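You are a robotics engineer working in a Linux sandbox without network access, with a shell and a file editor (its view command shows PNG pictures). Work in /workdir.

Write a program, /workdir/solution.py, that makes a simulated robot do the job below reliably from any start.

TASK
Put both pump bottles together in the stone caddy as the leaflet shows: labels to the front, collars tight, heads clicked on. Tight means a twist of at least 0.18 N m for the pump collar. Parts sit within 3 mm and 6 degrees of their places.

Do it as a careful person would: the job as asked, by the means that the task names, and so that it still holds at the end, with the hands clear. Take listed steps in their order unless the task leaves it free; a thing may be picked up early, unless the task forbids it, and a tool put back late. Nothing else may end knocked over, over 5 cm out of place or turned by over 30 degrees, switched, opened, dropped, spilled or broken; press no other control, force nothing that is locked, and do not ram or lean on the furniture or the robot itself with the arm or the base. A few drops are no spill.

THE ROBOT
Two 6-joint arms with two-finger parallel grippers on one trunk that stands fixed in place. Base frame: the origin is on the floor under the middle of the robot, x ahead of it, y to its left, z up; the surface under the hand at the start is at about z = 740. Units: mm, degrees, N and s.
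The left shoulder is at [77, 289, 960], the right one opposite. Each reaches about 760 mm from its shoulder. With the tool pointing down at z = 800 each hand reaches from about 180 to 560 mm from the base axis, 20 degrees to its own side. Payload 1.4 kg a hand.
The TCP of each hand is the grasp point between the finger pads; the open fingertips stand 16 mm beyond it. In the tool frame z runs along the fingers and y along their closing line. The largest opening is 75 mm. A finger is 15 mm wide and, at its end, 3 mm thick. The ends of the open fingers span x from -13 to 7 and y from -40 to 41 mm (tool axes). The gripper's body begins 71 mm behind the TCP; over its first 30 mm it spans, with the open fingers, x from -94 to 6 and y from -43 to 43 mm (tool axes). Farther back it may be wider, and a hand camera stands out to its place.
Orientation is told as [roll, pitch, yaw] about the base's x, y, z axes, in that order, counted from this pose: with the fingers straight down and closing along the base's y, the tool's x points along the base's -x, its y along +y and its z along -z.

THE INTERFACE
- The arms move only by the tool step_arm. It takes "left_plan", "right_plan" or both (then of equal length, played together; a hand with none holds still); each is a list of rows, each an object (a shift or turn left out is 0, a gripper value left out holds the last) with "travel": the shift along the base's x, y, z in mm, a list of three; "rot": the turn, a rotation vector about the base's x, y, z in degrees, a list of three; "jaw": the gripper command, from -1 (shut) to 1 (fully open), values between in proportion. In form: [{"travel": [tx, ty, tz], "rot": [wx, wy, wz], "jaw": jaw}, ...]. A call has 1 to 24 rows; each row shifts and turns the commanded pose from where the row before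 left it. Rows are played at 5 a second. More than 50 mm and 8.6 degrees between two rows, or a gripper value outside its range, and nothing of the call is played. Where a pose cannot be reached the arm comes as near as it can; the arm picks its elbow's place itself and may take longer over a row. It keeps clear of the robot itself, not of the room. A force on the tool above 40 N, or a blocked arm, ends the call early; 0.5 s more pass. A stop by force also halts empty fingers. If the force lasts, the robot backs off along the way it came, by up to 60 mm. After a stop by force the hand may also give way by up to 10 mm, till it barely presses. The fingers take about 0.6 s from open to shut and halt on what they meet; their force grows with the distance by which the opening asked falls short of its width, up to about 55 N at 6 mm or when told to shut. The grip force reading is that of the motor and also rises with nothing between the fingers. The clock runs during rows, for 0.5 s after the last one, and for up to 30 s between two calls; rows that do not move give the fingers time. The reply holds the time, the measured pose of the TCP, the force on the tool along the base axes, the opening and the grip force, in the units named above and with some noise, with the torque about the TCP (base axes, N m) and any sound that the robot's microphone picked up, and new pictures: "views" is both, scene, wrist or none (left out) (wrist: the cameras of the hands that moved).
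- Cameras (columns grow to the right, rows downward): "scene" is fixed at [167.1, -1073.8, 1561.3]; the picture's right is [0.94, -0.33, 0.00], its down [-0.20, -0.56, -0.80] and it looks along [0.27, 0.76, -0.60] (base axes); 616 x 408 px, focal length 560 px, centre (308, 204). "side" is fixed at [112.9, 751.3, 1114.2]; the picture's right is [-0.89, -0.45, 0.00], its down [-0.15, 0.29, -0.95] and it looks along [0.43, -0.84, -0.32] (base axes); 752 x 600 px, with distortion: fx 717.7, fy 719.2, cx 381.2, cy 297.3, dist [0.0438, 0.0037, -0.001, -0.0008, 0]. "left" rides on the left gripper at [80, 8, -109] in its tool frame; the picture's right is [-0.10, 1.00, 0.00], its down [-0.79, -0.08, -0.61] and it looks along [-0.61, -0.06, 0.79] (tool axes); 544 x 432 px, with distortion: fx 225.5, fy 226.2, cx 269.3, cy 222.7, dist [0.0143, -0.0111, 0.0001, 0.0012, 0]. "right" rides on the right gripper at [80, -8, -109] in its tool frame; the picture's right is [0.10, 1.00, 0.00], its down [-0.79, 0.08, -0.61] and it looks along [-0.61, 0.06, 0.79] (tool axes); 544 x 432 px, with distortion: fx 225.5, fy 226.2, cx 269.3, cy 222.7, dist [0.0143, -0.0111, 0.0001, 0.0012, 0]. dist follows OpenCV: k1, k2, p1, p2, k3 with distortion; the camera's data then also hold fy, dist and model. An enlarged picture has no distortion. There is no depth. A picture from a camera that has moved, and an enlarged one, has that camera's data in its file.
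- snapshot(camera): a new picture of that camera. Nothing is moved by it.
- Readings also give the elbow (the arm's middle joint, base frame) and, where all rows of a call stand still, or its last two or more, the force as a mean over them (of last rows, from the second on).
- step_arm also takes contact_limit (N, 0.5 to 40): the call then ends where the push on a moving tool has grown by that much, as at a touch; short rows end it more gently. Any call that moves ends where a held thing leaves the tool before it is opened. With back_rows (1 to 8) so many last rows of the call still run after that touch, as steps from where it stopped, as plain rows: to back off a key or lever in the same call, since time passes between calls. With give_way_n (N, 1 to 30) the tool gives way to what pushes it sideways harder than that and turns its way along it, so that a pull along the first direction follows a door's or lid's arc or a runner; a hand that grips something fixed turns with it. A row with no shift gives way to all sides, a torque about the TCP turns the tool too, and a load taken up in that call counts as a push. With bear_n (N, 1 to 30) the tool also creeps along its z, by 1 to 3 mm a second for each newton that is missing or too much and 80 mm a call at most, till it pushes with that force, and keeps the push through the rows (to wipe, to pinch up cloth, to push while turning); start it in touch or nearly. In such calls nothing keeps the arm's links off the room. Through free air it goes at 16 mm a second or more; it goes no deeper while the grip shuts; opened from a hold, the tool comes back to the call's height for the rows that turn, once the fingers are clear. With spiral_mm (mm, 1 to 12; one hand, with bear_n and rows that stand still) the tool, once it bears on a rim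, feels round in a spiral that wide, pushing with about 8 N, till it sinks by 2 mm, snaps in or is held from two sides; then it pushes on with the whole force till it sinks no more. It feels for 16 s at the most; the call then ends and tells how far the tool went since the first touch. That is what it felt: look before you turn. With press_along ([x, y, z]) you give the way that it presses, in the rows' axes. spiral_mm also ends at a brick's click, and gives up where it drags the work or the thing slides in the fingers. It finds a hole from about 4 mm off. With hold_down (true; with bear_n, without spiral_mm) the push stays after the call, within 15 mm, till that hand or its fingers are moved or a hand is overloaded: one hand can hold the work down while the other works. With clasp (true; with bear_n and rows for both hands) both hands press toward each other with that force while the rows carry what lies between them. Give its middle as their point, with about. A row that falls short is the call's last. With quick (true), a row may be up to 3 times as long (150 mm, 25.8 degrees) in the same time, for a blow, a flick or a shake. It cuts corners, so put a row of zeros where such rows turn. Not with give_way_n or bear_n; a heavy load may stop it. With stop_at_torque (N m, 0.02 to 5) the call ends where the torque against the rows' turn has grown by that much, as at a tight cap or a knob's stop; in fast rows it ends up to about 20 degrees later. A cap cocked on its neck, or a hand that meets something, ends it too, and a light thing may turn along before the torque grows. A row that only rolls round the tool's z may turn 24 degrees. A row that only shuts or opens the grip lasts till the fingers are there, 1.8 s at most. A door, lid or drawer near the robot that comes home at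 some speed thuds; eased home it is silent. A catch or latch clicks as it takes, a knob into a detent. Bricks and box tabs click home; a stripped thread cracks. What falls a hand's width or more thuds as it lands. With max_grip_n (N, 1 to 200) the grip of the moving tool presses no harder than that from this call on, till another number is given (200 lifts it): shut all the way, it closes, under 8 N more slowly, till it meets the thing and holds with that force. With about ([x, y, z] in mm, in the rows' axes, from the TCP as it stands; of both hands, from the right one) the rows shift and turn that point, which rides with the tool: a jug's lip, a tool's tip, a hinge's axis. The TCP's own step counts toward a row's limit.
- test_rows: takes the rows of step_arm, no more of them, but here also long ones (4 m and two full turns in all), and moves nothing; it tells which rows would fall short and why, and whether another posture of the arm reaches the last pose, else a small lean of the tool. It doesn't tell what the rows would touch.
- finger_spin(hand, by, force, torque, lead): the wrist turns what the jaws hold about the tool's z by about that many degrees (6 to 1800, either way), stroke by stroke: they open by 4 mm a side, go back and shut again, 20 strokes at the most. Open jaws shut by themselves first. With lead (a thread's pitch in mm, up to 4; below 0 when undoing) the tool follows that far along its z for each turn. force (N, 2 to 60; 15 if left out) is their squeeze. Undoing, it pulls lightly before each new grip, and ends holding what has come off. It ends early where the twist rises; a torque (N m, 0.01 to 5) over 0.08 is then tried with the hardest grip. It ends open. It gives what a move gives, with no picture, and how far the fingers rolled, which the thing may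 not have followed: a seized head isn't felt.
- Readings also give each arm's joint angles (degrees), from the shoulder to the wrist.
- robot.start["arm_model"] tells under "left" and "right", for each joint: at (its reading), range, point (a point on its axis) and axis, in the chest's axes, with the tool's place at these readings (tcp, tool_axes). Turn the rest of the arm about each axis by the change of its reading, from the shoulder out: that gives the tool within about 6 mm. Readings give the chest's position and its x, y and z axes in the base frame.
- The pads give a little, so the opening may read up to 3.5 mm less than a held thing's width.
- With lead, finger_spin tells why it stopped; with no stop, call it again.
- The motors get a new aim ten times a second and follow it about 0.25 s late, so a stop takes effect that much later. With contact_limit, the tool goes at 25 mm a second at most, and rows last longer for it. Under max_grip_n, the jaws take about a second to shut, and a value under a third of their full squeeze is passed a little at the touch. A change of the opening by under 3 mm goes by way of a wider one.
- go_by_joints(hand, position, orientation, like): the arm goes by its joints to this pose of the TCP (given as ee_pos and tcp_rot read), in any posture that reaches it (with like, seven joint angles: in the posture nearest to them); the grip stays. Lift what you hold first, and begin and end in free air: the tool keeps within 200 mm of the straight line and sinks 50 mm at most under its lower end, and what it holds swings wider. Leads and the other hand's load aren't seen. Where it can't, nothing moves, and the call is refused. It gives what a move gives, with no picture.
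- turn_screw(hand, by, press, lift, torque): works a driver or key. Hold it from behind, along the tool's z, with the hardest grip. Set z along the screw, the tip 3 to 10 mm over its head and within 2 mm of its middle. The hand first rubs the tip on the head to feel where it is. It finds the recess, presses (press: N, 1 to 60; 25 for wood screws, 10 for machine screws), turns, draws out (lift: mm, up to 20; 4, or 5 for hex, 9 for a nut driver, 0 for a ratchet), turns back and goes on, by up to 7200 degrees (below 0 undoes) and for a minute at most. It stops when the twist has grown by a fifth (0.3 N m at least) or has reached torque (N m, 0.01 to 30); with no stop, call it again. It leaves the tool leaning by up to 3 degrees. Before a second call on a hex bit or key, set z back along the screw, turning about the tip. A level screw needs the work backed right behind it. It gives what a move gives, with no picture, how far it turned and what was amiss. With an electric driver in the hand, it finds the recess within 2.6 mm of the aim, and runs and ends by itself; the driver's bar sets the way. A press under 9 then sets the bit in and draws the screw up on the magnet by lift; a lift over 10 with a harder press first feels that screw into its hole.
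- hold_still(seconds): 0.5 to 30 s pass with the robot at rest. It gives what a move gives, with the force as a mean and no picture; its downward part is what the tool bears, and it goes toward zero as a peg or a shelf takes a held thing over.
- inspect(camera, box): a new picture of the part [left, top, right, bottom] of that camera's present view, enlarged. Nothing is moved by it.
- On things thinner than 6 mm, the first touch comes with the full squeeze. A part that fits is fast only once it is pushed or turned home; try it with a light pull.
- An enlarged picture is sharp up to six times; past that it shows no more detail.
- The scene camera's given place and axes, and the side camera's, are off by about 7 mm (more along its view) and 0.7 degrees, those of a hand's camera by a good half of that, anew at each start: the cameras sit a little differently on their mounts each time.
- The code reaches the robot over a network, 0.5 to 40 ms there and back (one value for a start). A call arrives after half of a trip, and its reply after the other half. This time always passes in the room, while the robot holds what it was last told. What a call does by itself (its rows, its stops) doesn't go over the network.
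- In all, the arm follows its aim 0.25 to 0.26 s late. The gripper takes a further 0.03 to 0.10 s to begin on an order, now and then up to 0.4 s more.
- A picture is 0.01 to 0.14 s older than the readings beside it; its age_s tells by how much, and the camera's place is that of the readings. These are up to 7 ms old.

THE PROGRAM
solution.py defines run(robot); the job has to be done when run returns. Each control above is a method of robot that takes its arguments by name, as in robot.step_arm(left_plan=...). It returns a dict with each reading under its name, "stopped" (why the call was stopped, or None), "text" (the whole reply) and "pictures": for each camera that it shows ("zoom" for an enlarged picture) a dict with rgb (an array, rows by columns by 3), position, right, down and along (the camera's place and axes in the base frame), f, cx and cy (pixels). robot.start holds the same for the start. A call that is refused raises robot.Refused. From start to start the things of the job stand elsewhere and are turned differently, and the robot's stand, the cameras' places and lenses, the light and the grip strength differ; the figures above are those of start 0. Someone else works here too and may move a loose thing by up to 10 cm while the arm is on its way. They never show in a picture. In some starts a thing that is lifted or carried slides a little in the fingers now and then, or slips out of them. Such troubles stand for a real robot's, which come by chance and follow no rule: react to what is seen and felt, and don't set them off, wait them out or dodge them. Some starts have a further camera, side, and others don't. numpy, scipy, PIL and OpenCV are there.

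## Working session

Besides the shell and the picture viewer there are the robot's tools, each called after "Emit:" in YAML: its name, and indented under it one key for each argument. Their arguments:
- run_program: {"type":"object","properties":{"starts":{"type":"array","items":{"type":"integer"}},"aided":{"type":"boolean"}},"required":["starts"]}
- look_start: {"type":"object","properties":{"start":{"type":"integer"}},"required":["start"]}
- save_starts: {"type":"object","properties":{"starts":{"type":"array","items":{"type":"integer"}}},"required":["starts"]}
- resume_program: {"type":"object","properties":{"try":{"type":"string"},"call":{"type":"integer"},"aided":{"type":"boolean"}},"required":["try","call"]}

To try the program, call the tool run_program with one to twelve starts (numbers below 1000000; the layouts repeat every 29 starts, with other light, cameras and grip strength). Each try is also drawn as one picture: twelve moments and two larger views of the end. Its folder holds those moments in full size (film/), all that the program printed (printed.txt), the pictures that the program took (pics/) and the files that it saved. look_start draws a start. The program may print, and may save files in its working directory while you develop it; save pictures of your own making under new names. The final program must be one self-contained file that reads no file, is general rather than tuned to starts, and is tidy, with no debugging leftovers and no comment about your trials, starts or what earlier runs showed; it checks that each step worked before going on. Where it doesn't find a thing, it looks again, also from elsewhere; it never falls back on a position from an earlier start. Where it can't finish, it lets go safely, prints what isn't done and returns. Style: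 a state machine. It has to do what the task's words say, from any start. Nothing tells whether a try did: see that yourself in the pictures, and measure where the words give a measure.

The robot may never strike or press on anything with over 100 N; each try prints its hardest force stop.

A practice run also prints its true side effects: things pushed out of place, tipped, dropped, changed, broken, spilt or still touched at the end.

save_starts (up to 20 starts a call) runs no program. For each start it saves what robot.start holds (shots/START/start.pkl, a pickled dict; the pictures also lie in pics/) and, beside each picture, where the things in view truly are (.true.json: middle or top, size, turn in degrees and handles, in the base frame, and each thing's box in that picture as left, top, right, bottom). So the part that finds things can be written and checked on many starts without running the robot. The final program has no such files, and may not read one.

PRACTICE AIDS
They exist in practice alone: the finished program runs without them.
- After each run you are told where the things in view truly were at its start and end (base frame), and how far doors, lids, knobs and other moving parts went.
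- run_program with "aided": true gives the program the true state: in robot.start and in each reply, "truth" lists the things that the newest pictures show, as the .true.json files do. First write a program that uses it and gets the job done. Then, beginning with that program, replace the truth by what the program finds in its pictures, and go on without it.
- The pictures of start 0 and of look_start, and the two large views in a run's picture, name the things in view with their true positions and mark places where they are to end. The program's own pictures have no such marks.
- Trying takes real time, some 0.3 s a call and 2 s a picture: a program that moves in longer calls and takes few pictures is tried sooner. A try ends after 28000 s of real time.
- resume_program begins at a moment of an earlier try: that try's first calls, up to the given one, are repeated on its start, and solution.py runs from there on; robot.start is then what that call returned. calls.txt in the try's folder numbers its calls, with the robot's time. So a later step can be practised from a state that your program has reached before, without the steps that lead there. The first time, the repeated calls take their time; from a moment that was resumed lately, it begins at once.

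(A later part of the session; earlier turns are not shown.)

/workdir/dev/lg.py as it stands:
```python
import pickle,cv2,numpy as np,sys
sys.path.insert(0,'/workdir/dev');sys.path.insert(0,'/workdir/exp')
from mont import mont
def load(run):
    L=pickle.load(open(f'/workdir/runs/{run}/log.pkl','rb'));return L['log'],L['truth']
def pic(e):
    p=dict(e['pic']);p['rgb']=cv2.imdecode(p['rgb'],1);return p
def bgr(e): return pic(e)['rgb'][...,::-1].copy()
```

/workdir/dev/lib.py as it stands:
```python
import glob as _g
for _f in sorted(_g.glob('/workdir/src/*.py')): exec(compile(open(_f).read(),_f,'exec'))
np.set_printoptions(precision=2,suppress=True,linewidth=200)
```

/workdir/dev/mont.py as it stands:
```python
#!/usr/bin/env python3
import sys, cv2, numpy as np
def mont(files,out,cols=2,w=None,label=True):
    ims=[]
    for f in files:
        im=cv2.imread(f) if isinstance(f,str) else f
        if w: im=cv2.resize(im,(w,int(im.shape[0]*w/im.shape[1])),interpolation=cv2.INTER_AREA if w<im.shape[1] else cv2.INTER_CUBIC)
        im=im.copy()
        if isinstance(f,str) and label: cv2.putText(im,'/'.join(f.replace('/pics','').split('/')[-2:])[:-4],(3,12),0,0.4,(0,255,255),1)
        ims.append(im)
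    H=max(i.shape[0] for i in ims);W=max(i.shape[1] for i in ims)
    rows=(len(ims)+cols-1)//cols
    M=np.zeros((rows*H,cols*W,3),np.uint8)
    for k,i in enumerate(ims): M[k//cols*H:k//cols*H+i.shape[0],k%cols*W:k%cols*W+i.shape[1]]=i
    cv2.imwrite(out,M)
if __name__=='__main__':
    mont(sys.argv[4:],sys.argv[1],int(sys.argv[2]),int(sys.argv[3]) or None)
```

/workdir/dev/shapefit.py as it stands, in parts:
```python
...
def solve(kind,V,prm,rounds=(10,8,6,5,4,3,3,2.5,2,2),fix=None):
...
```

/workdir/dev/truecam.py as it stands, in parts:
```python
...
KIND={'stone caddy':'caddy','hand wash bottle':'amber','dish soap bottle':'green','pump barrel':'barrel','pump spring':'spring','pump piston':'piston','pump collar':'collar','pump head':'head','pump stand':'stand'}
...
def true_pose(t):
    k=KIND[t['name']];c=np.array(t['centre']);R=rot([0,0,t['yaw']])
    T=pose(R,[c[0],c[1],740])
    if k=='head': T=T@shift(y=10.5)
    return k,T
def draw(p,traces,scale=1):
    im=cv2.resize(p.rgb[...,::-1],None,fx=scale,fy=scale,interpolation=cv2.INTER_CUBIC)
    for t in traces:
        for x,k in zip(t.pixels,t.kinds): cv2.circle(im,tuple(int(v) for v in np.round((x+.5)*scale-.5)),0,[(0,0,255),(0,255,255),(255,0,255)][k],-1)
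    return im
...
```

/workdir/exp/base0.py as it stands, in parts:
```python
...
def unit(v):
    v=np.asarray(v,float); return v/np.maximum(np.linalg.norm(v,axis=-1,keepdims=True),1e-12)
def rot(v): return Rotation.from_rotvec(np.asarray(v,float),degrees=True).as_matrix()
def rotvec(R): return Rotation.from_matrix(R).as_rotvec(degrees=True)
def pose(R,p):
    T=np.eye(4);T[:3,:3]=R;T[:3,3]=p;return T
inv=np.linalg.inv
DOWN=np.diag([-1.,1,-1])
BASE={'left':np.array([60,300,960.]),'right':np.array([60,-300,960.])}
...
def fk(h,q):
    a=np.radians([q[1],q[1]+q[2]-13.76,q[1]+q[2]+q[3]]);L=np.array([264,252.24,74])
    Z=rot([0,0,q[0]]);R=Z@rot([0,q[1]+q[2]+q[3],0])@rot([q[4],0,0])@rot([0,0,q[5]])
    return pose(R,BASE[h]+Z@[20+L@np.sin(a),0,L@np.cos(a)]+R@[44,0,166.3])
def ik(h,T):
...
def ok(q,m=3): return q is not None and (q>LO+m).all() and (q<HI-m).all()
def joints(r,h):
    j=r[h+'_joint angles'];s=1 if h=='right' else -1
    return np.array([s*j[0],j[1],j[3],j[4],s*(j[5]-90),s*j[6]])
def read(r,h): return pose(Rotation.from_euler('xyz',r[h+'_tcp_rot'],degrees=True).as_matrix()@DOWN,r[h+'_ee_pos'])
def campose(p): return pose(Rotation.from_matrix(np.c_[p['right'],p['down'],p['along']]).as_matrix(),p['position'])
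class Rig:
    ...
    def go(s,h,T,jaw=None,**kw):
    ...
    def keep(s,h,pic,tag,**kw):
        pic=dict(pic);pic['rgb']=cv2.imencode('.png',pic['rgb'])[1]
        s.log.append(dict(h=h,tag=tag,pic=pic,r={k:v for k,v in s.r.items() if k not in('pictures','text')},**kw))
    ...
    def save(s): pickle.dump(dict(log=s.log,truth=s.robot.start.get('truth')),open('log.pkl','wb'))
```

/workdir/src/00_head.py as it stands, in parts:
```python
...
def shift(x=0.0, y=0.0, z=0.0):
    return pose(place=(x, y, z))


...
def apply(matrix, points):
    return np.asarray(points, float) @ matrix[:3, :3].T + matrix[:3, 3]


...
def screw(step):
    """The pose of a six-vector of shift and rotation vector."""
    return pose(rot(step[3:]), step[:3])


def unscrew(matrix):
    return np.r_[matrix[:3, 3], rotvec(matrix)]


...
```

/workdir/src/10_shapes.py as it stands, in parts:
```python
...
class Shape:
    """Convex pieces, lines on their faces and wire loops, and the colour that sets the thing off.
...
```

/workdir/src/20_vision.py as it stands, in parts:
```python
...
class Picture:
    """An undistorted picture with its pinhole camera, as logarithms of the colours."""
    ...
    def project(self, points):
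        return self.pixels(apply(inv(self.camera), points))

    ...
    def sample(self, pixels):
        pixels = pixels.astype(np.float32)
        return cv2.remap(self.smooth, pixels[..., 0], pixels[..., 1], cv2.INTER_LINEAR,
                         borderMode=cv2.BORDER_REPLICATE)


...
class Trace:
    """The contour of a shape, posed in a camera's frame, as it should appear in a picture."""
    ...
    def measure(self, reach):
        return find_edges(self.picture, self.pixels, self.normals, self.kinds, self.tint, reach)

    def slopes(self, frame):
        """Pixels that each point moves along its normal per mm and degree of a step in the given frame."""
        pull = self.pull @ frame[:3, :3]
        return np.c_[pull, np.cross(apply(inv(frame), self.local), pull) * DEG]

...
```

View /workdir/tmp/a.png

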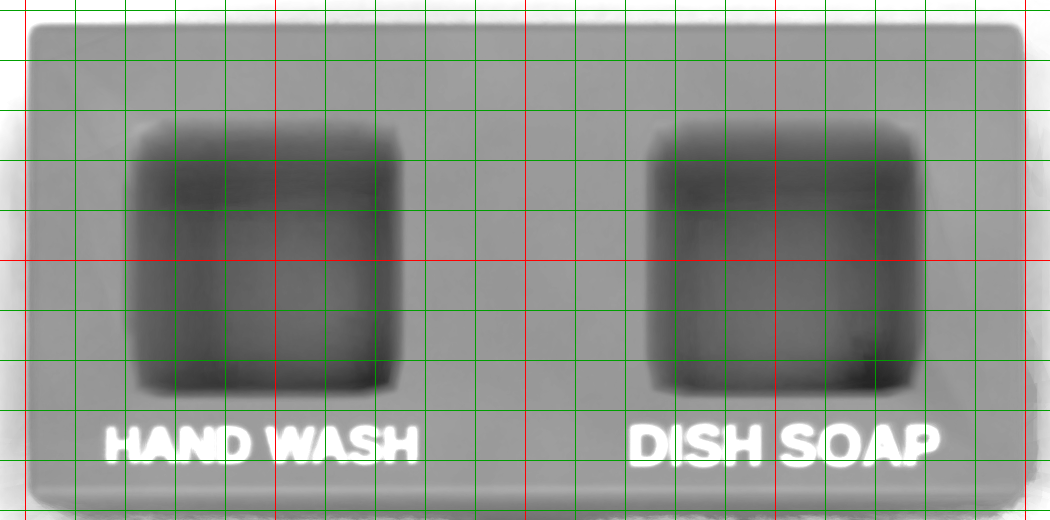

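```bash
cd /workdir; export OMP_NUM_THREADS=1 OPENBLAS_NUM_THREADS=1; cat > dev/errs.py <<'E'
import sys;sys.path.insert(0,'/workdir/dev')
from lg import *
from lib import *
import base0 as B
from scipy.optimize import least_squares
for run in sys.argv[1:]:
    L,tr=load(run);cams=pickle.load(open(f'runs/{run}/cams.pkl','rb'))
    for h in('left','right'):
        D=[];prev=np.array([50 if h=='left' else -50,10,90,80,0,0.])
        for i,(C,ql) in cams.items():
            if L[i]['h']!=h: continue
            T=B.read(L[i]['r'],h);q=B.ik(h,T);sg=np.clip((q-prev)/1,-1,1);prev=q
            tau=np.array([-(apply(B.fk(h,q+np.eye(6)[j]*.1),[-40,0,-110])-apply(B.fk(h,q),[-40,0,-110]))[2]/.1/DEG/100 for j in range(6)])
            if ql>.7: D.append((q,T,B.campose(L[i]['pic']),C,sg,tau))
        M=screw(np.array([unscrew(inv(d[1])@d[2]) for d in D]).mean(0))
        def res(x,on):
            r=[];X=dict(zip(on,x.reshape(-1,6)));g=lambda k:X.get(k,np.zeros(6))
            for q,T,Cr,C,sg,tau in D:
                dq=g('o')+g('g')*tau+g('s')*np.tanh(tau*30)+g('d')*sg+g('k')*(q-[0,40,80,60,0,0])/100
                r.append(unscrew(inv(shift(*B.BASE[h])@screw(g('b'))@shift(*-B.BASE[h])@B.fk(h,q+dq)@screw(g('m'))@M@shift(z=250,y=-130))@C@shift(z=250,y=-130))*[1,1,1,4,4,4])
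            return np.r_[np.ravel(r),x*.1]
        print(run,h,len(D))
        for on in('om','omd','omb','omk','omgs','ombd','ombdgs'):
            s=least_squares(res,np.zeros(6*len(on)),args=(on,),loss='soft_l1',max_nfev=15);r=s.fun[:len(D)*6].reshape(-1,6)/[1,1,1,4,4,4]
            print('  ',on,'mad',np.median(abs(r),0)*1.48,*([k+str(v) for k,v in zip(on,s.x.reshape(-1,6))] if len(on)>5 else []))
E
python3 dev/errs.py 004_start9 004_start10 & python3 dev/errs.py 004_start5 > tmp/o; wait; cat tmp/o
```

```text
004_start9 left 34
   om mad [1.58 3.   2.   0.25 0.27 0.3 ]
   omd mad [1.36 2.9  1.92 0.27 0.3  0.27]
   omb mad [0.87 0.88 0.73 0.19 0.24 0.26]
   omk mad [0.85 2.85 1.55 0.32 0.27 0.34]
   omgs mad [1.06 2.45 1.66 0.32 0.29 0.18]
   ombd mad [0.61 0.9  0.69 0.17 0.24 0.2 ]
   ombdgs mad [0.36 0.88 0.65 0.17 0.2  0.14] o[-0.1   0.93 -0.67  3.5   0.65 -0.42] m[ 6.25 -2.37 -4.93  0.2  -0.24  1.4 ] b[13.21  4.16 -4.32 -0.09 -1.78 -0.1 ] d[ 0.02 -0.01  0.01  0.02 -0.09 -0.07] g[-0.    0.04  0.32 -0.05 -0.16  0.3 ] s[ 0.    0.93 -0.67  0.21  0.09  0.03]
004_start9 right 39
   om mad [1.64 1.14 1.33 0.23 0.3  0.27]
   omd mad [1.55 0.98 1.05 0.21 0.31 0.26]
   omb mad [0.51 0.52 0.95 0.19 0.18 0.21]
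   omk mad [0.59 0.73 1.13 0.21 0.3  0.33]
   omgs mad [0.98 0.84 1.07 0.21 0.29 0.27]
   ombd mad [0.46 0.54 0.88 0.16 0.19 0.21]
   ombdgs mad [0.34 0.42 0.73 0.16 0.18 0.18] o[ 0.1   0.52 -0.14  1.49  0.99 -1.77] m[ 1.39 -3.1  -3.39  0.11 -0.31  0.53] b[ 4.55  2.1   0.22  0.17 -1.1   0.1 ] d[ 0.02 -0.02 -0.    0.   -0.07 -0.02] g[-0.    0.08 -0.03  0.47  0.82  0.06] s[-0.    0.52 -0.14  0.1   0.05  0.05]
004_start10 left 42
   om mad [3.16 2.5  2.2  0.36 0.33 0.37]
   omd mad [2.79 2.09 2.04 0.33 0.35 0.35]
   omb mad [0.89 0.71 0.8  0.14 0.22 0.13]
   omk mad [0.96 1.87 1.33 0.43 0.36 0.32]
   omgs mad [1.03 1.79 1.92 0.55 0.36 0.3 ]
   ombd mad [0.75 0.7  0.99 0.12 0.2  0.14]
   ombdgs mad [0.55 0.57 0.85 0.15 0.16 0.13] o[-0.28  0.29 -0.54 -2.41 -2.45 -0.39] m[ 1.11 -1.32 -1.96  0.44  0.2   0.62] b[-12.69  -2.71   0.99   0.03  -1.    -0.27] d[-0.04 -0.03 -0.01 -0.01 -0.01 -0.07] g[ 0.    0.09  0.21  0.11 -0.17  0.45] s[ 0.    0.29 -0.54  0.19  0.19 -0.04]
004_start10 right 45
   om mad [1.38 1.33 1.12 0.2  0.18 0.2 ]
   omd mad [1.31 1.19 0.94 0.19 0.16 0.22]
   omb mad [0.62 0.83 0.63 0.14 0.14 0.17]
   omk mad [1.01 0.96 1.   0.19 0.14 0.22]
   omgs mad [1.18 0.86 0.86 0.19 0.13 0.24]
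   ombd mad [0.55 0.73 0.69 0.13 0.15 0.12]
   ombdgs mad [0.39 0.68 0.55 0.15 0.11 0.1 ] o[-0.03  0.39 -0.61 -0.78 -0.14  1.81] m[-0.27  1.54 -1.32  0.09 -0.02  0.61] b[-6.11 -2.19 -0.4   0.02 -0.9  -0.03] d[ 0.   -0.02  0.01 -0.   -0.02 -0.02] g[-0.    0.05  0.2   0.14  0.72  0.33] s[ 0.    0.39 -0.61  0.57  0.07  0.04]
004_start5 left 40
   om mad [0.71 0.86 1.34 0.28 0.17 0.27]
   omd mad [0.67 0.79 1.26 0.31 0.14 0.33]
   omb mad [0.46 0.54 0.71 0.13 0.16 0.23]
   omk mad [0.65 0.89 1.35 0.29 0.18 0.34]
   omgs mad [0.67 0.78 1.12 0.28 0.21 0.3 ]
   ombd mad [0.57 0.52 0.64 0.16 0.13 0.17]
   ombdgs mad [0.39 0.5  0.63 0.14 0.12 0.14] o[-0.27  0.45 -0.36 -0.87 -2.23  2.66] m[ 9.01  2.94 -5.07 -0.33  0.21  0.31] b[-5.5  -3.83  1.83 -0.41 -0.96 -0.28] d[-0.01 -0.02 -0.   -0.   -0.07 -0.02] g[0.   0.09 0.15 0.29 0.89 0.43] s[ 0.    0.45 -0.36  0.06  0.11 -0.02]
004_start5 right 44
   om mad [1.88 1.75 1.72 0.3  0.49 0.45]
   omd mad [1.65 1.69 1.94 0.31 0.39 0.44]
   omb mad [0.63 1.07 1.02 0.21 0.35 0.23]
   omk mad [0.98 1.32 1.61 0.34 0.37 0.4 ]
   omgs mad [1.   1.44 1.85 0.37 0.33 0.4 ]
   ombd mad [0.79 0.89 0.97 0.18 0.33 0.2 ]
   ombdgs mad [0.72 0.85 1.09 0.17 0.34 0.24] o[-0.07  0.06  0.42 -1.98 -0.07 -0.96] m[-1.41 -1.85  1.06  0.16 -0.28  0.44] b[-8.52  1.01  1.21 -0.19 -1.12 -0.07] d[ 0.05 -0.    0.01 -0.02 -0.03 -0.07] g[ 0.    0.16 -0.27  0.59 -0.05  0.6 ] s[0.   0.06 0.42 0.05 0.13 0.06]
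```

```bash
cd /workdir; cat > exp/e3.py <<'E'
def run(robot):
    g=Rig(robot);S=robot.start['pictures']['side'];C=campose(S)
    g.go('right',fk('right',[-50,10,90,80,0,0]))
    p=np.array([400,230,1000.]);d=unit(p+[0,0,60]-C[:3,3])
    az=np.degrees(np.arctan2(d[1],d[0]));el=np.degrees(np.arcsin(-d[2]))
    for yaw,jaw in((0,1),(0,-1),(90,1),(90,-1),(135,1)):
        T=pose(rot([0,0,az])@rot([0,el,0])@rot([0,0,yaw])@DOWN,p);print(ik('left',T))
        g.go('left',T,jaw=jaw);g.r=robot.hold_still(seconds=1)
        for c,rad in(([0,0,-120],175),([-15,0,-35],62)):
            x=(inv(C)@T@np.r_[c,1])[:3];u=S['f']*x[0]/x[2]+S['cx'];v=S['f']*x[1]/x[2]+S['cy'];dd=S['f']*rad/x[2]
            r=robot.inspect(camera='side',box=[int(max(0,u-dd*1.25)),int(max(0,v-dd)),int(u+dd*1.25),int(v+dd)])
            g.keep('left',r['pictures']['zoom'],(yaw,jaw,rad))
    g.go('left',pose(DOWN,[420,450,900]))
    for jaw in(1,.3,-.4,-1):
        g.r=robot.step_arm(left_plan=[{'jaw':jaw}])
        g.keep('left',robot.inspect(camera='left',box=[190,170,350,297])['pictures']['zoom'],('own',jaw))
    g.save()
E
cat exp/base0.py exp/e3.py > solution.py
```

```text
(no output)
```

Emit:
run_program:
  starts: [0]
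  aided: true

```text
start 0: the program ran to its end; ended at 27 s after 30 calls; force stops 0; side effects: none; picture: runs/006_start0/film.png
truly, at the start (base frame, mm): stone caddy middle [503.0, -45.0, 756.0], turned -111.0 degrees; hand wash bottle middle [620.0, 161.0, 794.0], turned -94.0 degrees; pump barrel middle [330.0, -395.0, 751.0], turned -19.0 degrees; pump spring middle [547.0, -380.0, 753.0], turned 36.0 degrees; pump piston middle [497.0, -222.0, 764.0], turned 51.0 degrees; dish soap bottle middle [575.0, 246.0, 794.0], turned -108.0 degrees; pump barrel middle [344.0, -174.0, 752.0], turned 158.0 degrees; pump spring middle [696.0, -201.0, 753.0], turned -99.0 degrees; pump piston middle [694.0, -71.0, 764.0], turned 157.0 degrees; pump collar middle [323.0, 46.0, 755.0], turned -71.0 degrees; pump head middle [487.0, 177.0, 752.0], turned 162.0 degrees; pump collar middle [380.0, 134.0, 755.0], turned -58.0 degrees; pump head middle [388.0, 331.0, 752.0], turned -85.0 degrees; pump stand middle [572.0, -265.0, 778.0], turned -90.0 degrees
truly, at the end (base frame, mm): stone caddy middle [503.0, -45.0, 756.0], turned -111.0 degrees; hand wash bottle middle [620.0, 161.0, 794.0], turned -94.0 degrees; pump barrel middle [330.0, -395.0, 751.0], turned -19.0 degrees; pump spring middle [547.0, -380.0, 753.0], turned 36.0 degrees; pump piston middle [497.0, -222.0, 764.0], turned 51.0 degrees; dish soap bottle middle [575.0, 246.0, 794.0], turned -108.0 degrees; pump barrel middle [344.0, -174.0, 752.0], turned 158.0 degrees; pump spring middle [696.0, -201.0, 753.0], turned -99.0 degrees; pump piston middle [694.0, -71.0, 764.0], turned 157.0 degrees; pump collar middle [323.0, 46.0, 755.0], turned -71.0 degrees; pump head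 middle [487.0, 177.0, 752.0], turned 162.0 degrees; pump collar middle [380.0, 134.0, 755.0], turned -58.0 degrees; pump head middle [388.0, 331.0, 752.0], turned -85.0 degrees
[-18.27  28.08  65.97  89.76  -3.54  42.77]
[-18.27  28.08  65.97  89.76  -3.54  42.77]
[ -9.13  28.83  63.9   90.47  -4.1  -38.09]
[ -9.13  28.83  63.9   90.47  -4.1  -38.09]
[ -6.51  21.38  74.06  87.58  -4.24 -80.47]
```

```bash
cd /workdir; cat > dev/t.py <<'E'
import sys;sys.path.insert(0,'/workdir/dev')
from lg import *
from lib import *
import base0 as B
L,tr=load('006_start0');ims=[]
for e in L:
    if e['tag'][0] in(0,90) and (e['tag'][1]==1 or e['tag'][2]<100):
        p=Picture(pic(e));T=B.read(e['r'],'left');q=B.ik('left',T);T[:3,:3]=B.fk('left',q+[-1.74,-.21,.78,-1.43,-3.13,2.13])[:3,:3]
        big=e['tag'][2]>100;s=.5 if big else .25;ax=0 if e['tag'][0]==90 else 1
        u=np.arange(-150,150,s) if big else np.arange(-75,75,s)-(40 if ax==0 else 0);v=np.arange(-270,30,s) if big else np.arange(-100,30,s)
        U,V=np.meshgrid(u,v);P=np.zeros(U.shape+(3,));P[...,ax]=U;P[...,2]=V
        im=(255*(p.sample(p.project(apply(T,P)))[...,::-1]/255)**.55).astype(np.uint8).copy();st=20 if big else 10
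        for k,x in enumerate(u):
            if x%st==0: im[::3,k]=(0,0,255) if x==0 else (0,120,0);cv2.putText(im,str(int(x)),(k,10),0,.33,(255,0,0))
        for k,x in enumerate(v):
            if x%st==0: im[k,::3]=(0,0,255) if x==0 else (0,120,0);cv2.putText(im,str(int(x)),(0,k),0,.33,(255,0,0))
        ims.append(im)
mont(ims,'tmp/a.png',3);mont([(255*(bgr(e)/255)**.6).astype(np.uint8) for e in L if e['tag'][0]=='own'],'tmp/b.png',4,400);print([e['r']['left_finger_gap'] for e in L if e['tag'][0]=='own'])
E
python3 dev/t.py
```

```text
[75.0, 49.0, 22.8, 0.0]
```

View /workdir/tmp/a.png

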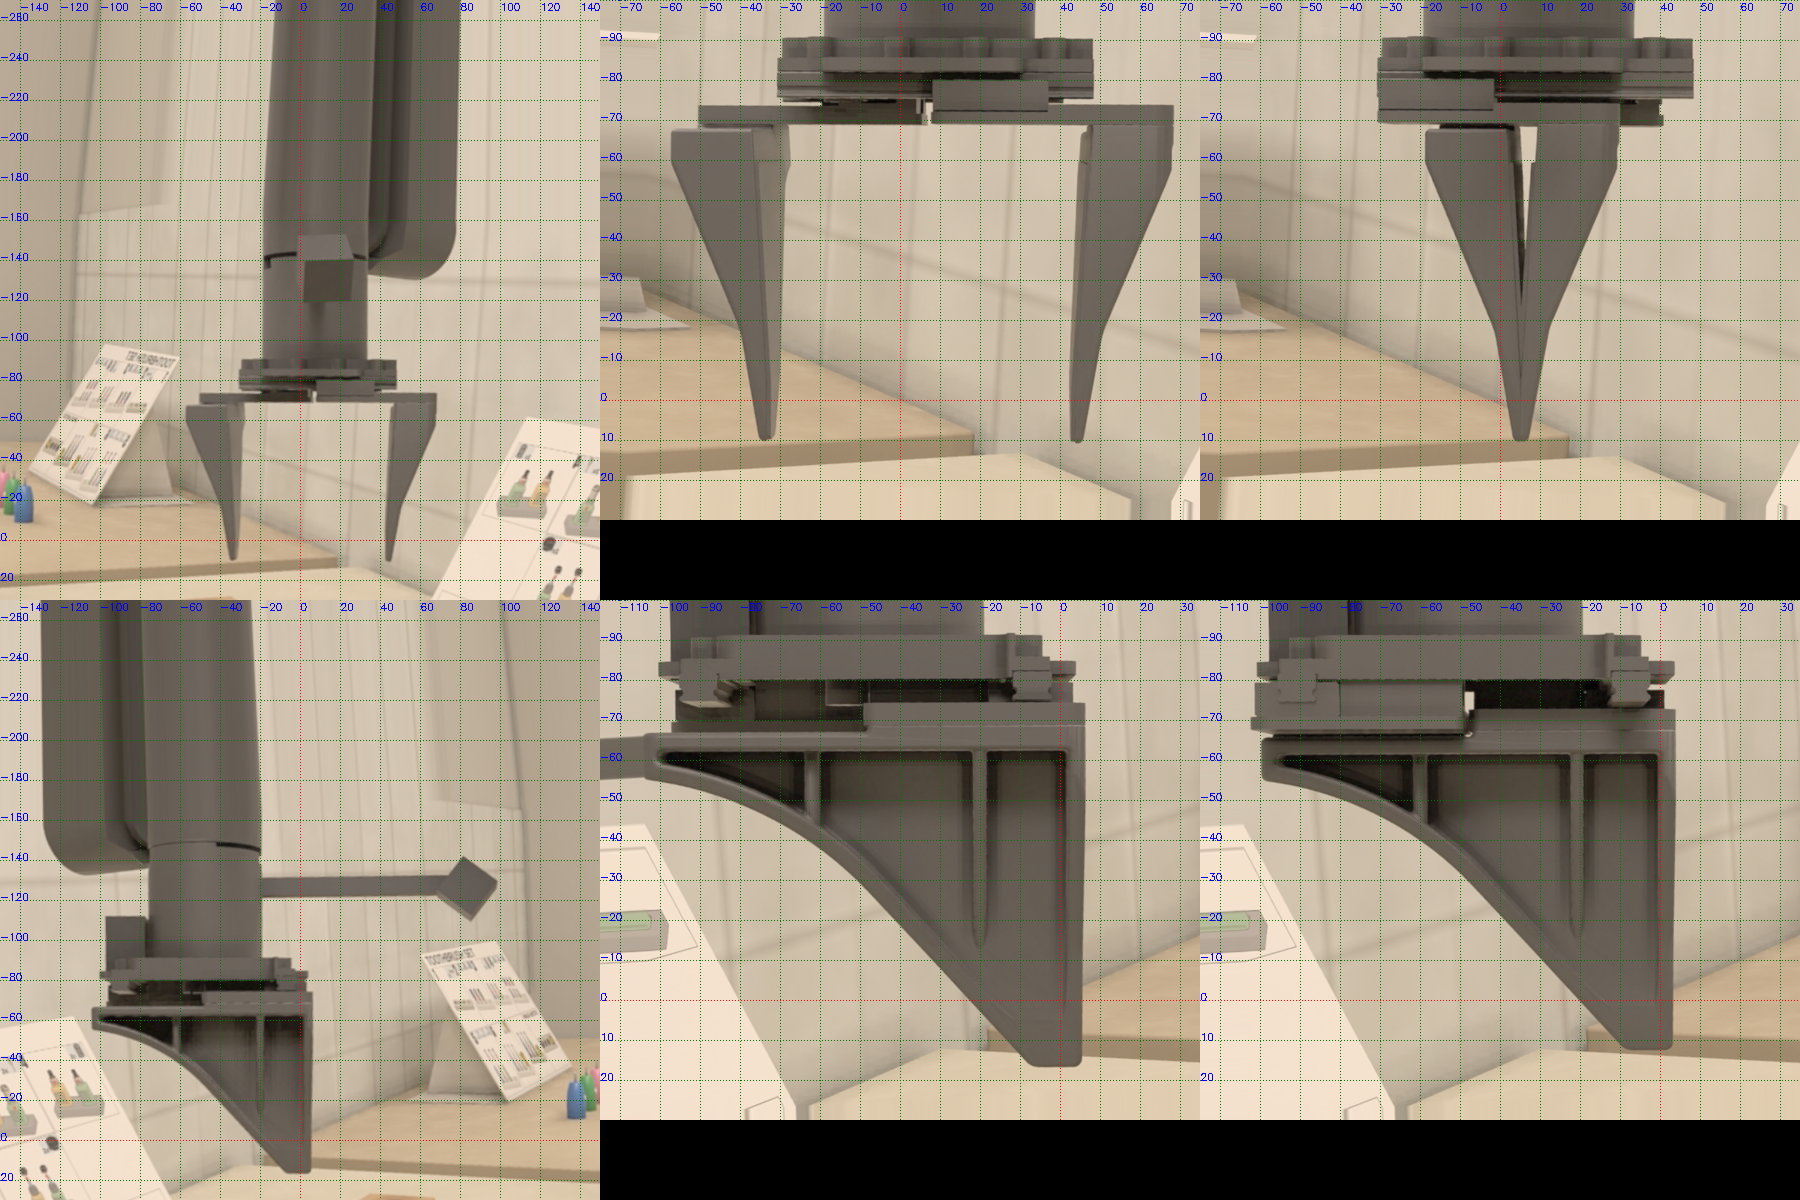

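View /workdir/tmp/b.png

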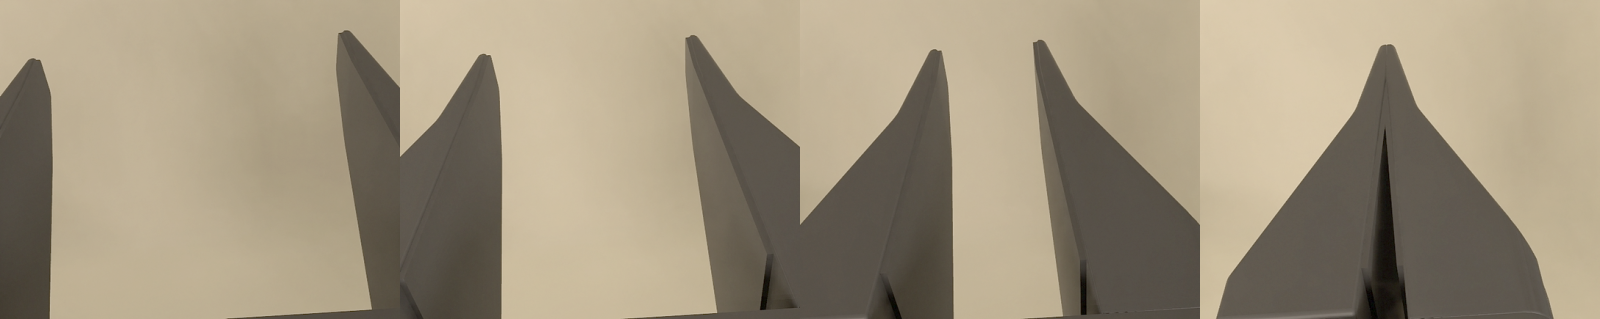

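```bash
cd /workdir; export OMP_NUM_THREADS=1 OPENBLAS_NUM_THREADS=1; cat > src/30_arm.py <<'E'
# ---------------------------------------------------------------------------- the arms

HANDS = ("left", "right")
SIDE = {"left": 1, "right": -1}
SHOULDER = {"left": np.array([60.0, 300.0, 960.0]), "right": np.array([60.0, -300.0, 960.0])}
UPPER_ARM, FOREARM, WRIST, SHOULDER_OFFSET, FOREARM_BEND = 264.0, 252.24, 74.0, 20.0, 13.76
WRIST_TO_TCP = np.array([44.0, 0.0, 166.3])
LOWEST = np.array([-148.0, -88.0, 20.0, -88.0, -88.0, -118.0])
HIGHEST = np.array([148.0, 118.0, 175.0, 88.0, 88.0, 118.0])
TOOL_DOWN = np.diag([-1.0, 1.0, -1.0])


def link_angles(joints):
    upper = joints[..., 1]
    return np.radians(np.stack([upper, upper + joints[..., 2] - FOREARM_BEND, joints[..., 1:4].sum(-1)], -1))


def forward(hand, joints):
    angles, lengths = link_angles(joints), np.array([UPPER_ARM, FOREARM, WRIST])
    plane = rot([0, 0, joints[0]])
    turn = plane @ rot([0, joints[1:4].sum(), 0]) @ rot([joints[4], 0, 0]) @ rot([0, 0, joints[5]])
    wrist = plane @ [SHOULDER_OFFSET + lengths @ np.sin(angles), 0, lengths @ np.cos(angles)]
    return pose(turn, SHOULDER[hand] + wrist + turn @ WRIST_TO_TCP)


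def inverse(hand, tools):
    """Joint angles for one tool pose or an array of them. Beyond reach the elbow comes out under its range."""
    turn = tools[..., :3, :3]
    wrist = tools[..., :3, 3] - turn @ WRIST_TO_TCP - SHOULDER[hand]
    bearing = np.arctan2(wrist[..., 1], wrist[..., 0])
    cos, sin = np.cos(bearing)[..., None], np.sin(bearing)[..., None]
    outward, across = cos * turn[..., 0, :] + sin * turn[..., 1, :], cos * turn[..., 1, :] - sin * turn[..., 0, :]
    pitch = np.arctan2(outward[..., 2], turn[..., 2, 2]) % (2 * math.pi)
    out = np.hypot(wrist[..., 0], wrist[..., 1]) - SHOULDER_OFFSET - WRIST * np.sin(pitch)
    high = wrist[..., 2] - WRIST * np.cos(pitch)
    stretch = (out ** 2 + high ** 2 - UPPER_ARM ** 2 - FOREARM ** 2) / (2 * UPPER_ARM * FOREARM)
    bend = np.arccos(np.clip(stretch, -1, 1))
    upper = np.arctan2(out, high) - np.arctan2(FOREARM * np.sin(bend), UPPER_ARM + FOREARM * np.cos(bend))
    elbow = bend + FOREARM_BEND * DEG - np.maximum(stretch - 1, 0)
    return np.degrees(np.stack([bearing, upper, elbow, pitch - upper - elbow, -np.arcsin(np.clip(across[..., 2], -1, 1)),
                                np.arctan2(across[..., 0], across[..., 1])], -1))


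def leeway(joints):
    """Degrees left to the nearest joint limit; a nearly straight elbow counts by the reach that is left."""
    room = np.minimum(joints - LOWEST, HIGHEST - joints).min(-1)
    bend = np.maximum(joints[..., 2] - FOREARM_BEND, 0)
    return np.minimum(room, 0.0098 * bend ** 2 - 1)


def joint_slopes(hand, joints):
    """The tool's step in its own frame per degree of each joint."""
    back = inv(forward(hand, joints))
    return np.array([unscrew(back @ forward(hand, joints + step)) for step in 0.1 * np.eye(6)]).T * 10


# Sections of a finger: z, x of its sloping edge, thickness. Its straight edge is at FINGER_FRONT.
FINGER = np.array([[16, -6, 2.5], [-12, -31, 6.5], [-27, -45, 13], [-40, -60, 19], [-51, -94, 24], [-68, -94, 24]])
FINGER_FRONT = 6.0


def hand_balls(gap):
    """Balls (x, y, z, radius) in the tool frame that fill the fingers, the gripper and its camera."""
    balls = []
    for z in (14.5, 9, 3, -4, -12, -22, -33, -45, -58):
        back, thick = (np.interp(-z, -FINGER[:, 0], FINGER[:, k]) for k in (1, 2))
        count = 2 + int((FINGER_FRONT - back - thick) / max(9, thick))
        for x in np.linspace(back + thick / 2, FINGER_FRONT - thick / 2, count):
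            balls += [(x, side * (gap + thick) / 2, z, thick / 2) for side in (-1, 1)]
    balls += [(-88, side * (gap / 2 + y), -58, 8) for side in (-1, 1) for y in (5, 19)]
    balls += [(x, y, -78, 15) for x in (-84, -58, -31, -5) for y in (-32, -11, 11, 32)]
    balls += [(-44, 0, z, 30) for z in (-105, -135, -165)] + [(-83, 0, -98, 18)]
    balls += [(x, 0, -120, 12) for x in (0, 20, 40, 60)] + [(88, y, -120, 19) for y in (-7, 7)]
    return np.array(balls, float)


def arm_balls(hand, joints):
    """Balls in the base frame along the upper arm, the forearm and the wrist, for an array of postures."""
    angles, bearing = link_angles(joints), np.radians(joints[:, :1])
    ways = np.stack([np.sin(angles) * np.cos(bearing), np.sin(angles) * np.sin(bearing), np.cos(angles)], -1)
    level = np.c_[np.cos(bearing), np.sin(bearing), 0 * bearing]
    elbow = SHOULDER[hand] + SHOULDER_OFFSET * level + UPPER_ARM * ways[:, 0]
    wrist = elbow + FOREARM * ways[:, 1]
    motor = 50 * (level * np.cos(angles[:, 2:]) - UP * np.sin(angles[:, 2:]))
    places = [elbow + part * FOREARM * ways[:, 1] for part in np.linspace(0, 1, 6)]
    places += [wrist + motor, wrist + WRIST * ways[:, 2] + motor]
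    return np.concatenate([np.stack(places, 1), np.full((len(joints), len(places), 1), 45.0)], -1)


def block_distance(points, block):
    """Distance to an upright block (half x, half y, corner radius, foot, top, middle y) in its own frame."""
    half_x, half_y, corner, foot, top, middle = block
    dx, dy = abs(points[..., 0]) - half_x + corner, abs(points[..., 1] - middle) - half_y + corner
    flat = np.hypot(np.maximum(dx, 0), np.maximum(dy, 0)) + np.minimum(np.maximum(dx, dy), 0) - corner
    high = abs(points[..., 2] - (foot + top) / 2) - (top - foot) / 2
    return np.hypot(np.maximum(flat, 0), np.maximum(high, 0)) + np.minimum(np.maximum(flat, high), 0)


E
cat > dev/layouts.py <<'E'
import json,glob,numpy as np
def layout(s):
    th={}
    for f in glob.glob(f'/workdir/shots/{s}/pics/*.true.json'):
        for t in json.load(open(f))['things']: th[(t['name'],tuple(t['centre']))]=t
    return list(th.values())
E
cat > dev/t.py <<'E'
import sys;sys.path.insert(0,'/workdir/dev')
from truecam import *
from layouts import layout
print([t for t in layout(16) if 'leaf' in t['name']])
P=np.array([-2,0,7.]);yaws=np.arange(0,360,5);leans=np.arange(-70,95,5)
G=np.array([[pose(rot([0,0,y])@TOOL_DOWN@rot([0,-l,0]))@shift(*-P) for y in yaws] for l in leans])
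def feas(h,p,gap,m=3):
    T=shift(*p)@G;b=hand_balls(gap);z=(T[...,2,:3]@b[:,:3].T+T[...,2,3:]-b[:,3]).min(-1)
    return (leeway(inverse(h,T))>m)&(leeway(inverse(h,shift(z=25)@T))>m)&(z>743)
def rng(ok):
    l=leans[ok.any(1)];return '-' if not len(l) else ' '.join(f'{a[0]}..{a[-1]}' for a in np.split(l,np.nonzero(np.diff(l)>5)[0]+1))
for s in range(20):
    th=layout(s);C=[true_pose(t)[1] for t in th if 'caddy' in t['name']][0];out=[]
    for x in(-52,52): p=apply(C,[x,0,150]);out.append('pocket L[%s] R[%s]'%tuple(rng(feas(h,p,50)) for h in HANDS))
    for t in th:
        k=KIND.get(t['name']);hg=dict(amber=100,green=100,spring=24,piston=40,collar=16,head=18).get(k)
        if hg:
            p=[*t['centre'][:2],740+hg];f=[feas(h,p,50) for h in HANDS]
            if not (f[0]|f[1])[abs(leans)<=25].any(): out.append('%s L[%s] R[%s]'%(k,rng(f[0]),rng(f[1])))
    print(s,'; '.join(out))
E
python3 dev/t.py
```

```text
[{'name': 'leaflet', 'centre': [720.0, -18.0, 873.0], 'size': [420.0, 193.0, 265.0], 'yaw': -91.0, 'tilt': 0, 'foot_top_z': [740.0, 1005.0], 'box': [98, 272, 326, 458]}]
0 pocket L[-70..-20 25..90] R[-70..-25 25..90]; pocket L[-70..-35 35..90] R[-70..90]; amber L[-70..-30 30..80] R[65..80]; spring L[-] R[40..55]; piston L[-] R[50..60]
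1 pocket L[50..90] R[-70..0 10..90]; pocket L[85..90] R[-70..-25 30..90]; piston L[-] R[-50..-45 35..60]
2 pocket L[-70..-20 25..90] R[-70..-25 30..90]; pocket L[-70..-70 -55..-50 35..90] R[-70..-5 15..90]; green L[-70..-40 30..80] R[-]; spring L[35..55] R[40..55]; piston L[-] R[35..60]
3 pocket L[-70..-25 30..90] R[-70..90]; pocket L[45..90] R[-70..85]
4 pocket L[-70..-20 25..90] R[-70..-35 30..90]; pocket L[45..90] R[50..90]; green L[-70..-70 -55..-45 35..80] R[-]
5 pocket L[-70..-40 35..90] R[-70..-15 25..90]; pocket L[55..90] R[-70..-15 25..90]; green L[35..80] R[-]; spring L[-] R[35..55]
6 pocket L[45..90] R[-70..-5 20..90]; pocket L[-70..-40 35..90] R[-70..90]; green L[55..80] R[-]; piston L[60..60] R[35..60]
7 pocket L[55..90] R[-70..90]; pocket L[40..90] R[-70..0 15..90]; green L[-70..-65 -55..-45 35..80] R[45..80]; piston L[-] R[45..60]
8 pocket L[-70..-30 30..90] R[-70..-15 20..90]; pocket L[-70..90] R[-70..90]
9 pocket L[-70..-70 -55..-50 35..90] R[-70..-5 15..90]; pocket L[50..90] R[-70..90]; amber L[40..80] R[55..80]
10 pocket L[-70..-70 -55..-50 40..90] R[50..90]; pocket L[-70..-35 30..90] R[-70..-25 25..90]; spring L[-] R[45..55]; green L[35..80] R[-]
11 pocket L[-70..-25 25..90] R[-70..90]; pocket L[45..90] R[-70..90]
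12 pocket L[-70..-45 35..90] R[-70..90]; pocket L[55..90] R[-70..90]; amber L[45..80] R[40..80]; green L[35..80] R[65..80]; piston L[-] R[-50..-30 30..60]
13 pocket L[-70..90] R[-70..0 15..90]; pocket L[-70..85] R[-70..90]
14 pocket L[60..90] R[-70..-10 20..90]; pocket L[-70..-45 35..90] R[-70..-5 15..90]; green L[-65..-55 -45..-45 35..80] R[45..80]
15 pocket L[50..90] R[-70..-20 25..90]; pocket L[70..90] R[-70..-15 20..90]; amber L[-] R[-]; piston L[-] R[55..60]; green L[-70..-30 30..80] R[45..80]
16 pocket L[-65..-55 -45..-45 35..90] R[-70..-10 20..90]; pocket L[-70..-5 15..90] R[-70..90]
17 pocket L[-70..-10 20..90] R[-70..-35 30..90]; pocket L[-70..90] R[-70..0 10..90]
18 pocket L[-70..-70 -55..-50 40..90] R[45..90]; pocket L[50..90] R[-70..-40 35..90]; amber L[70..80] R[-]; piston L[-] R[50..60]; green L[-70..-65 -55..-45 35..80] R[-]; spring L[-] R[55..55]
19 pocket L[-65..-50 35..90] R[-70..85]; pocket L[55..90] R[-70..85]
```

```bash
cd /workdir; export OMP_NUM_THREADS=1 OPENBLAS_NUM_THREADS=1
cat > dev/t.py <<'E'
import sys;sys.path.insert(0,'/workdir/dev')
from truecam import *
import base0 as B
from scipy.optimize import least_squares
def pieces(p,gap):
    out=[]
    for s in(-1,1):
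        sec=lambda z,x0,x1,i,o:box((x0,x1),(s*(gap/2+i),s*(gap/2+o)),(z,))
        a=sec(16,-5,4,p['i0'],p['o0']-.5);b=sec(14,-7.5,6,p['i0'],p['o0']);c=sec(p['z1'],p['x1'],6,p['i1'],p['o1']);d=sec(-53,p['x2'],6,p['i2'],p['o2'])
        out+=[np.vstack([a,b,c]),np.vstack([c,d])]
    return out
prm=dict(i0=-.5,o0=2.4,z1=-12,x1=-31,i1=.3,o1=6.7,x2=-68,i2=2.3,o2=23.7);names=list(prm)
L,tr=load('006_start0');V=[(Picture(pic(e)),e['r']['left_finger_gap'],e) for e in L if e['tag'][0]=='own']
M0=inv(B.read(V[0][2]['r'],'left'))@V[0][0].camera
BODY=Shape([box((-94,6),(-70,70),(-90,-66))],(0,0,0))
def fit(V,M,free,reaches):
    M0=M;p0=dict(prm)
    for reach in reaches:
        J=[];D=[];ts=[]
        for p,gap,e in V:
            sh=Shape(pieces(prm,gap),params.DARK,creases=False);t=Trace(p,sh,inv(M),[(BODY,inv(M),0)],1500);ts.append(t)
            dP=np.array([(np.vstack(pieces({**prm,n:prm[n]+.01},gap))-sh.points)/.01 for n in names])
            rows,part=sh.last;rows=rows[t.seen];part=part[t.seen][None,:,None];k=t.kinds==0
            Js=np.einsum('pnk,nk->np',dP[:,rows[:,0]]*part+dP[:,rows[:,1]]*(1-part),t.pull@inv(M)[:3,:3])
            J.append(np.c_[t.slopes(np.eye(4)),Js*free][k]);D.append(np.array(t.measure(reach))[:,k])
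        J=np.vstack(J);d,s=np.hstack(D);w=s/(s+.1)/(1+(d/(reach*.6))**2)**2*.1
        W=np.r_[np.ones(3)/16,np.ones(3)/.1,np.ones(len(names))/.1];x0=np.r_[unscrew(inv(M)@M0),[prm[n]-p0[n] for n in names]]
        x=np.linalg.solve(J.T@(J*w[:,None])+np.diag(W),J.T@(w*d)-W*x0);M=M@inv(screw(x[:6]))
        for n,v in zip(names,x[6:]): prm[n]+=v
    return M,(abs(d)<.8).mean(),ts
M,q,ts=fit(V,M0,0,[40,30,20,15,10,8]);M,q,ts=fit(V,M,1,[6,4,3,3,2,2,2]);print(M[:3,3]-M0[:3,3],rotvec(inv(M0)@M),q,{k:round(float(v),2) for k,v in prm.items()})
mont([draw(v[0],[t]) for v,t in zip(V,ts)][1:],'tmp/a.png',3);E=[]
for s in range(20):
    st=pickle.load(open(f'shots/{s}/start.pkl','rb'))
    for h in HANDS:
        p=Picture(st['pictures'][h]);M0=inv(B.read(st,h))@p.camera
        M,q,ts=fit([(p,75,0)],M0,0,[16,12,10,8,6,4,3,2,2]);E.append(np.r_[M[:3,3]-M0[:3,3],rotvec(inv(M0)@M),q])
E=np.array(E);print(E[:6]);print(np.median(E,0),E.std(0),abs(E).max(0))
E
python3 dev/t.py
```

```text
[-6.54 -0.3  -0.49] [0.05 0.82 0.14] 0.46023278370514065 {'i0': -0.16, 'o0': 2.46, 'z1': -11.82, 'x1': -30.94, 'i1': 0.72, 'o1': 6.98, 'x2': -67.9, 'i2': 3.01, 'o2': 23.47}
[[-6.9   1.72 -0.22  0.13  0.13  0.18  0.9 ]
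 [-2.25  1.39 -0.52  0.23 -0.02 -0.12  0.88]
 [-2.8   2.41 -1.07  0.25 -0.02 -0.32  0.84]
 [-0.29  1.32 -1.75  0.16 -0.12 -0.24  0.91]
 [ 3.7   3.87 -5.51  0.24  0.02 -0.15  0.88]
 [-1.05  4.32  1.53  0.31  0.09 -0.09  0.89]]
[-0.62  0.27 -1.06  0.21 -0.01  0.06  0.88] [2.75 2.94 3.7  0.08 0.09 0.16 0.04] [ 7.22  6.86 10.    0.39  0.24  0.49  0.91]
```

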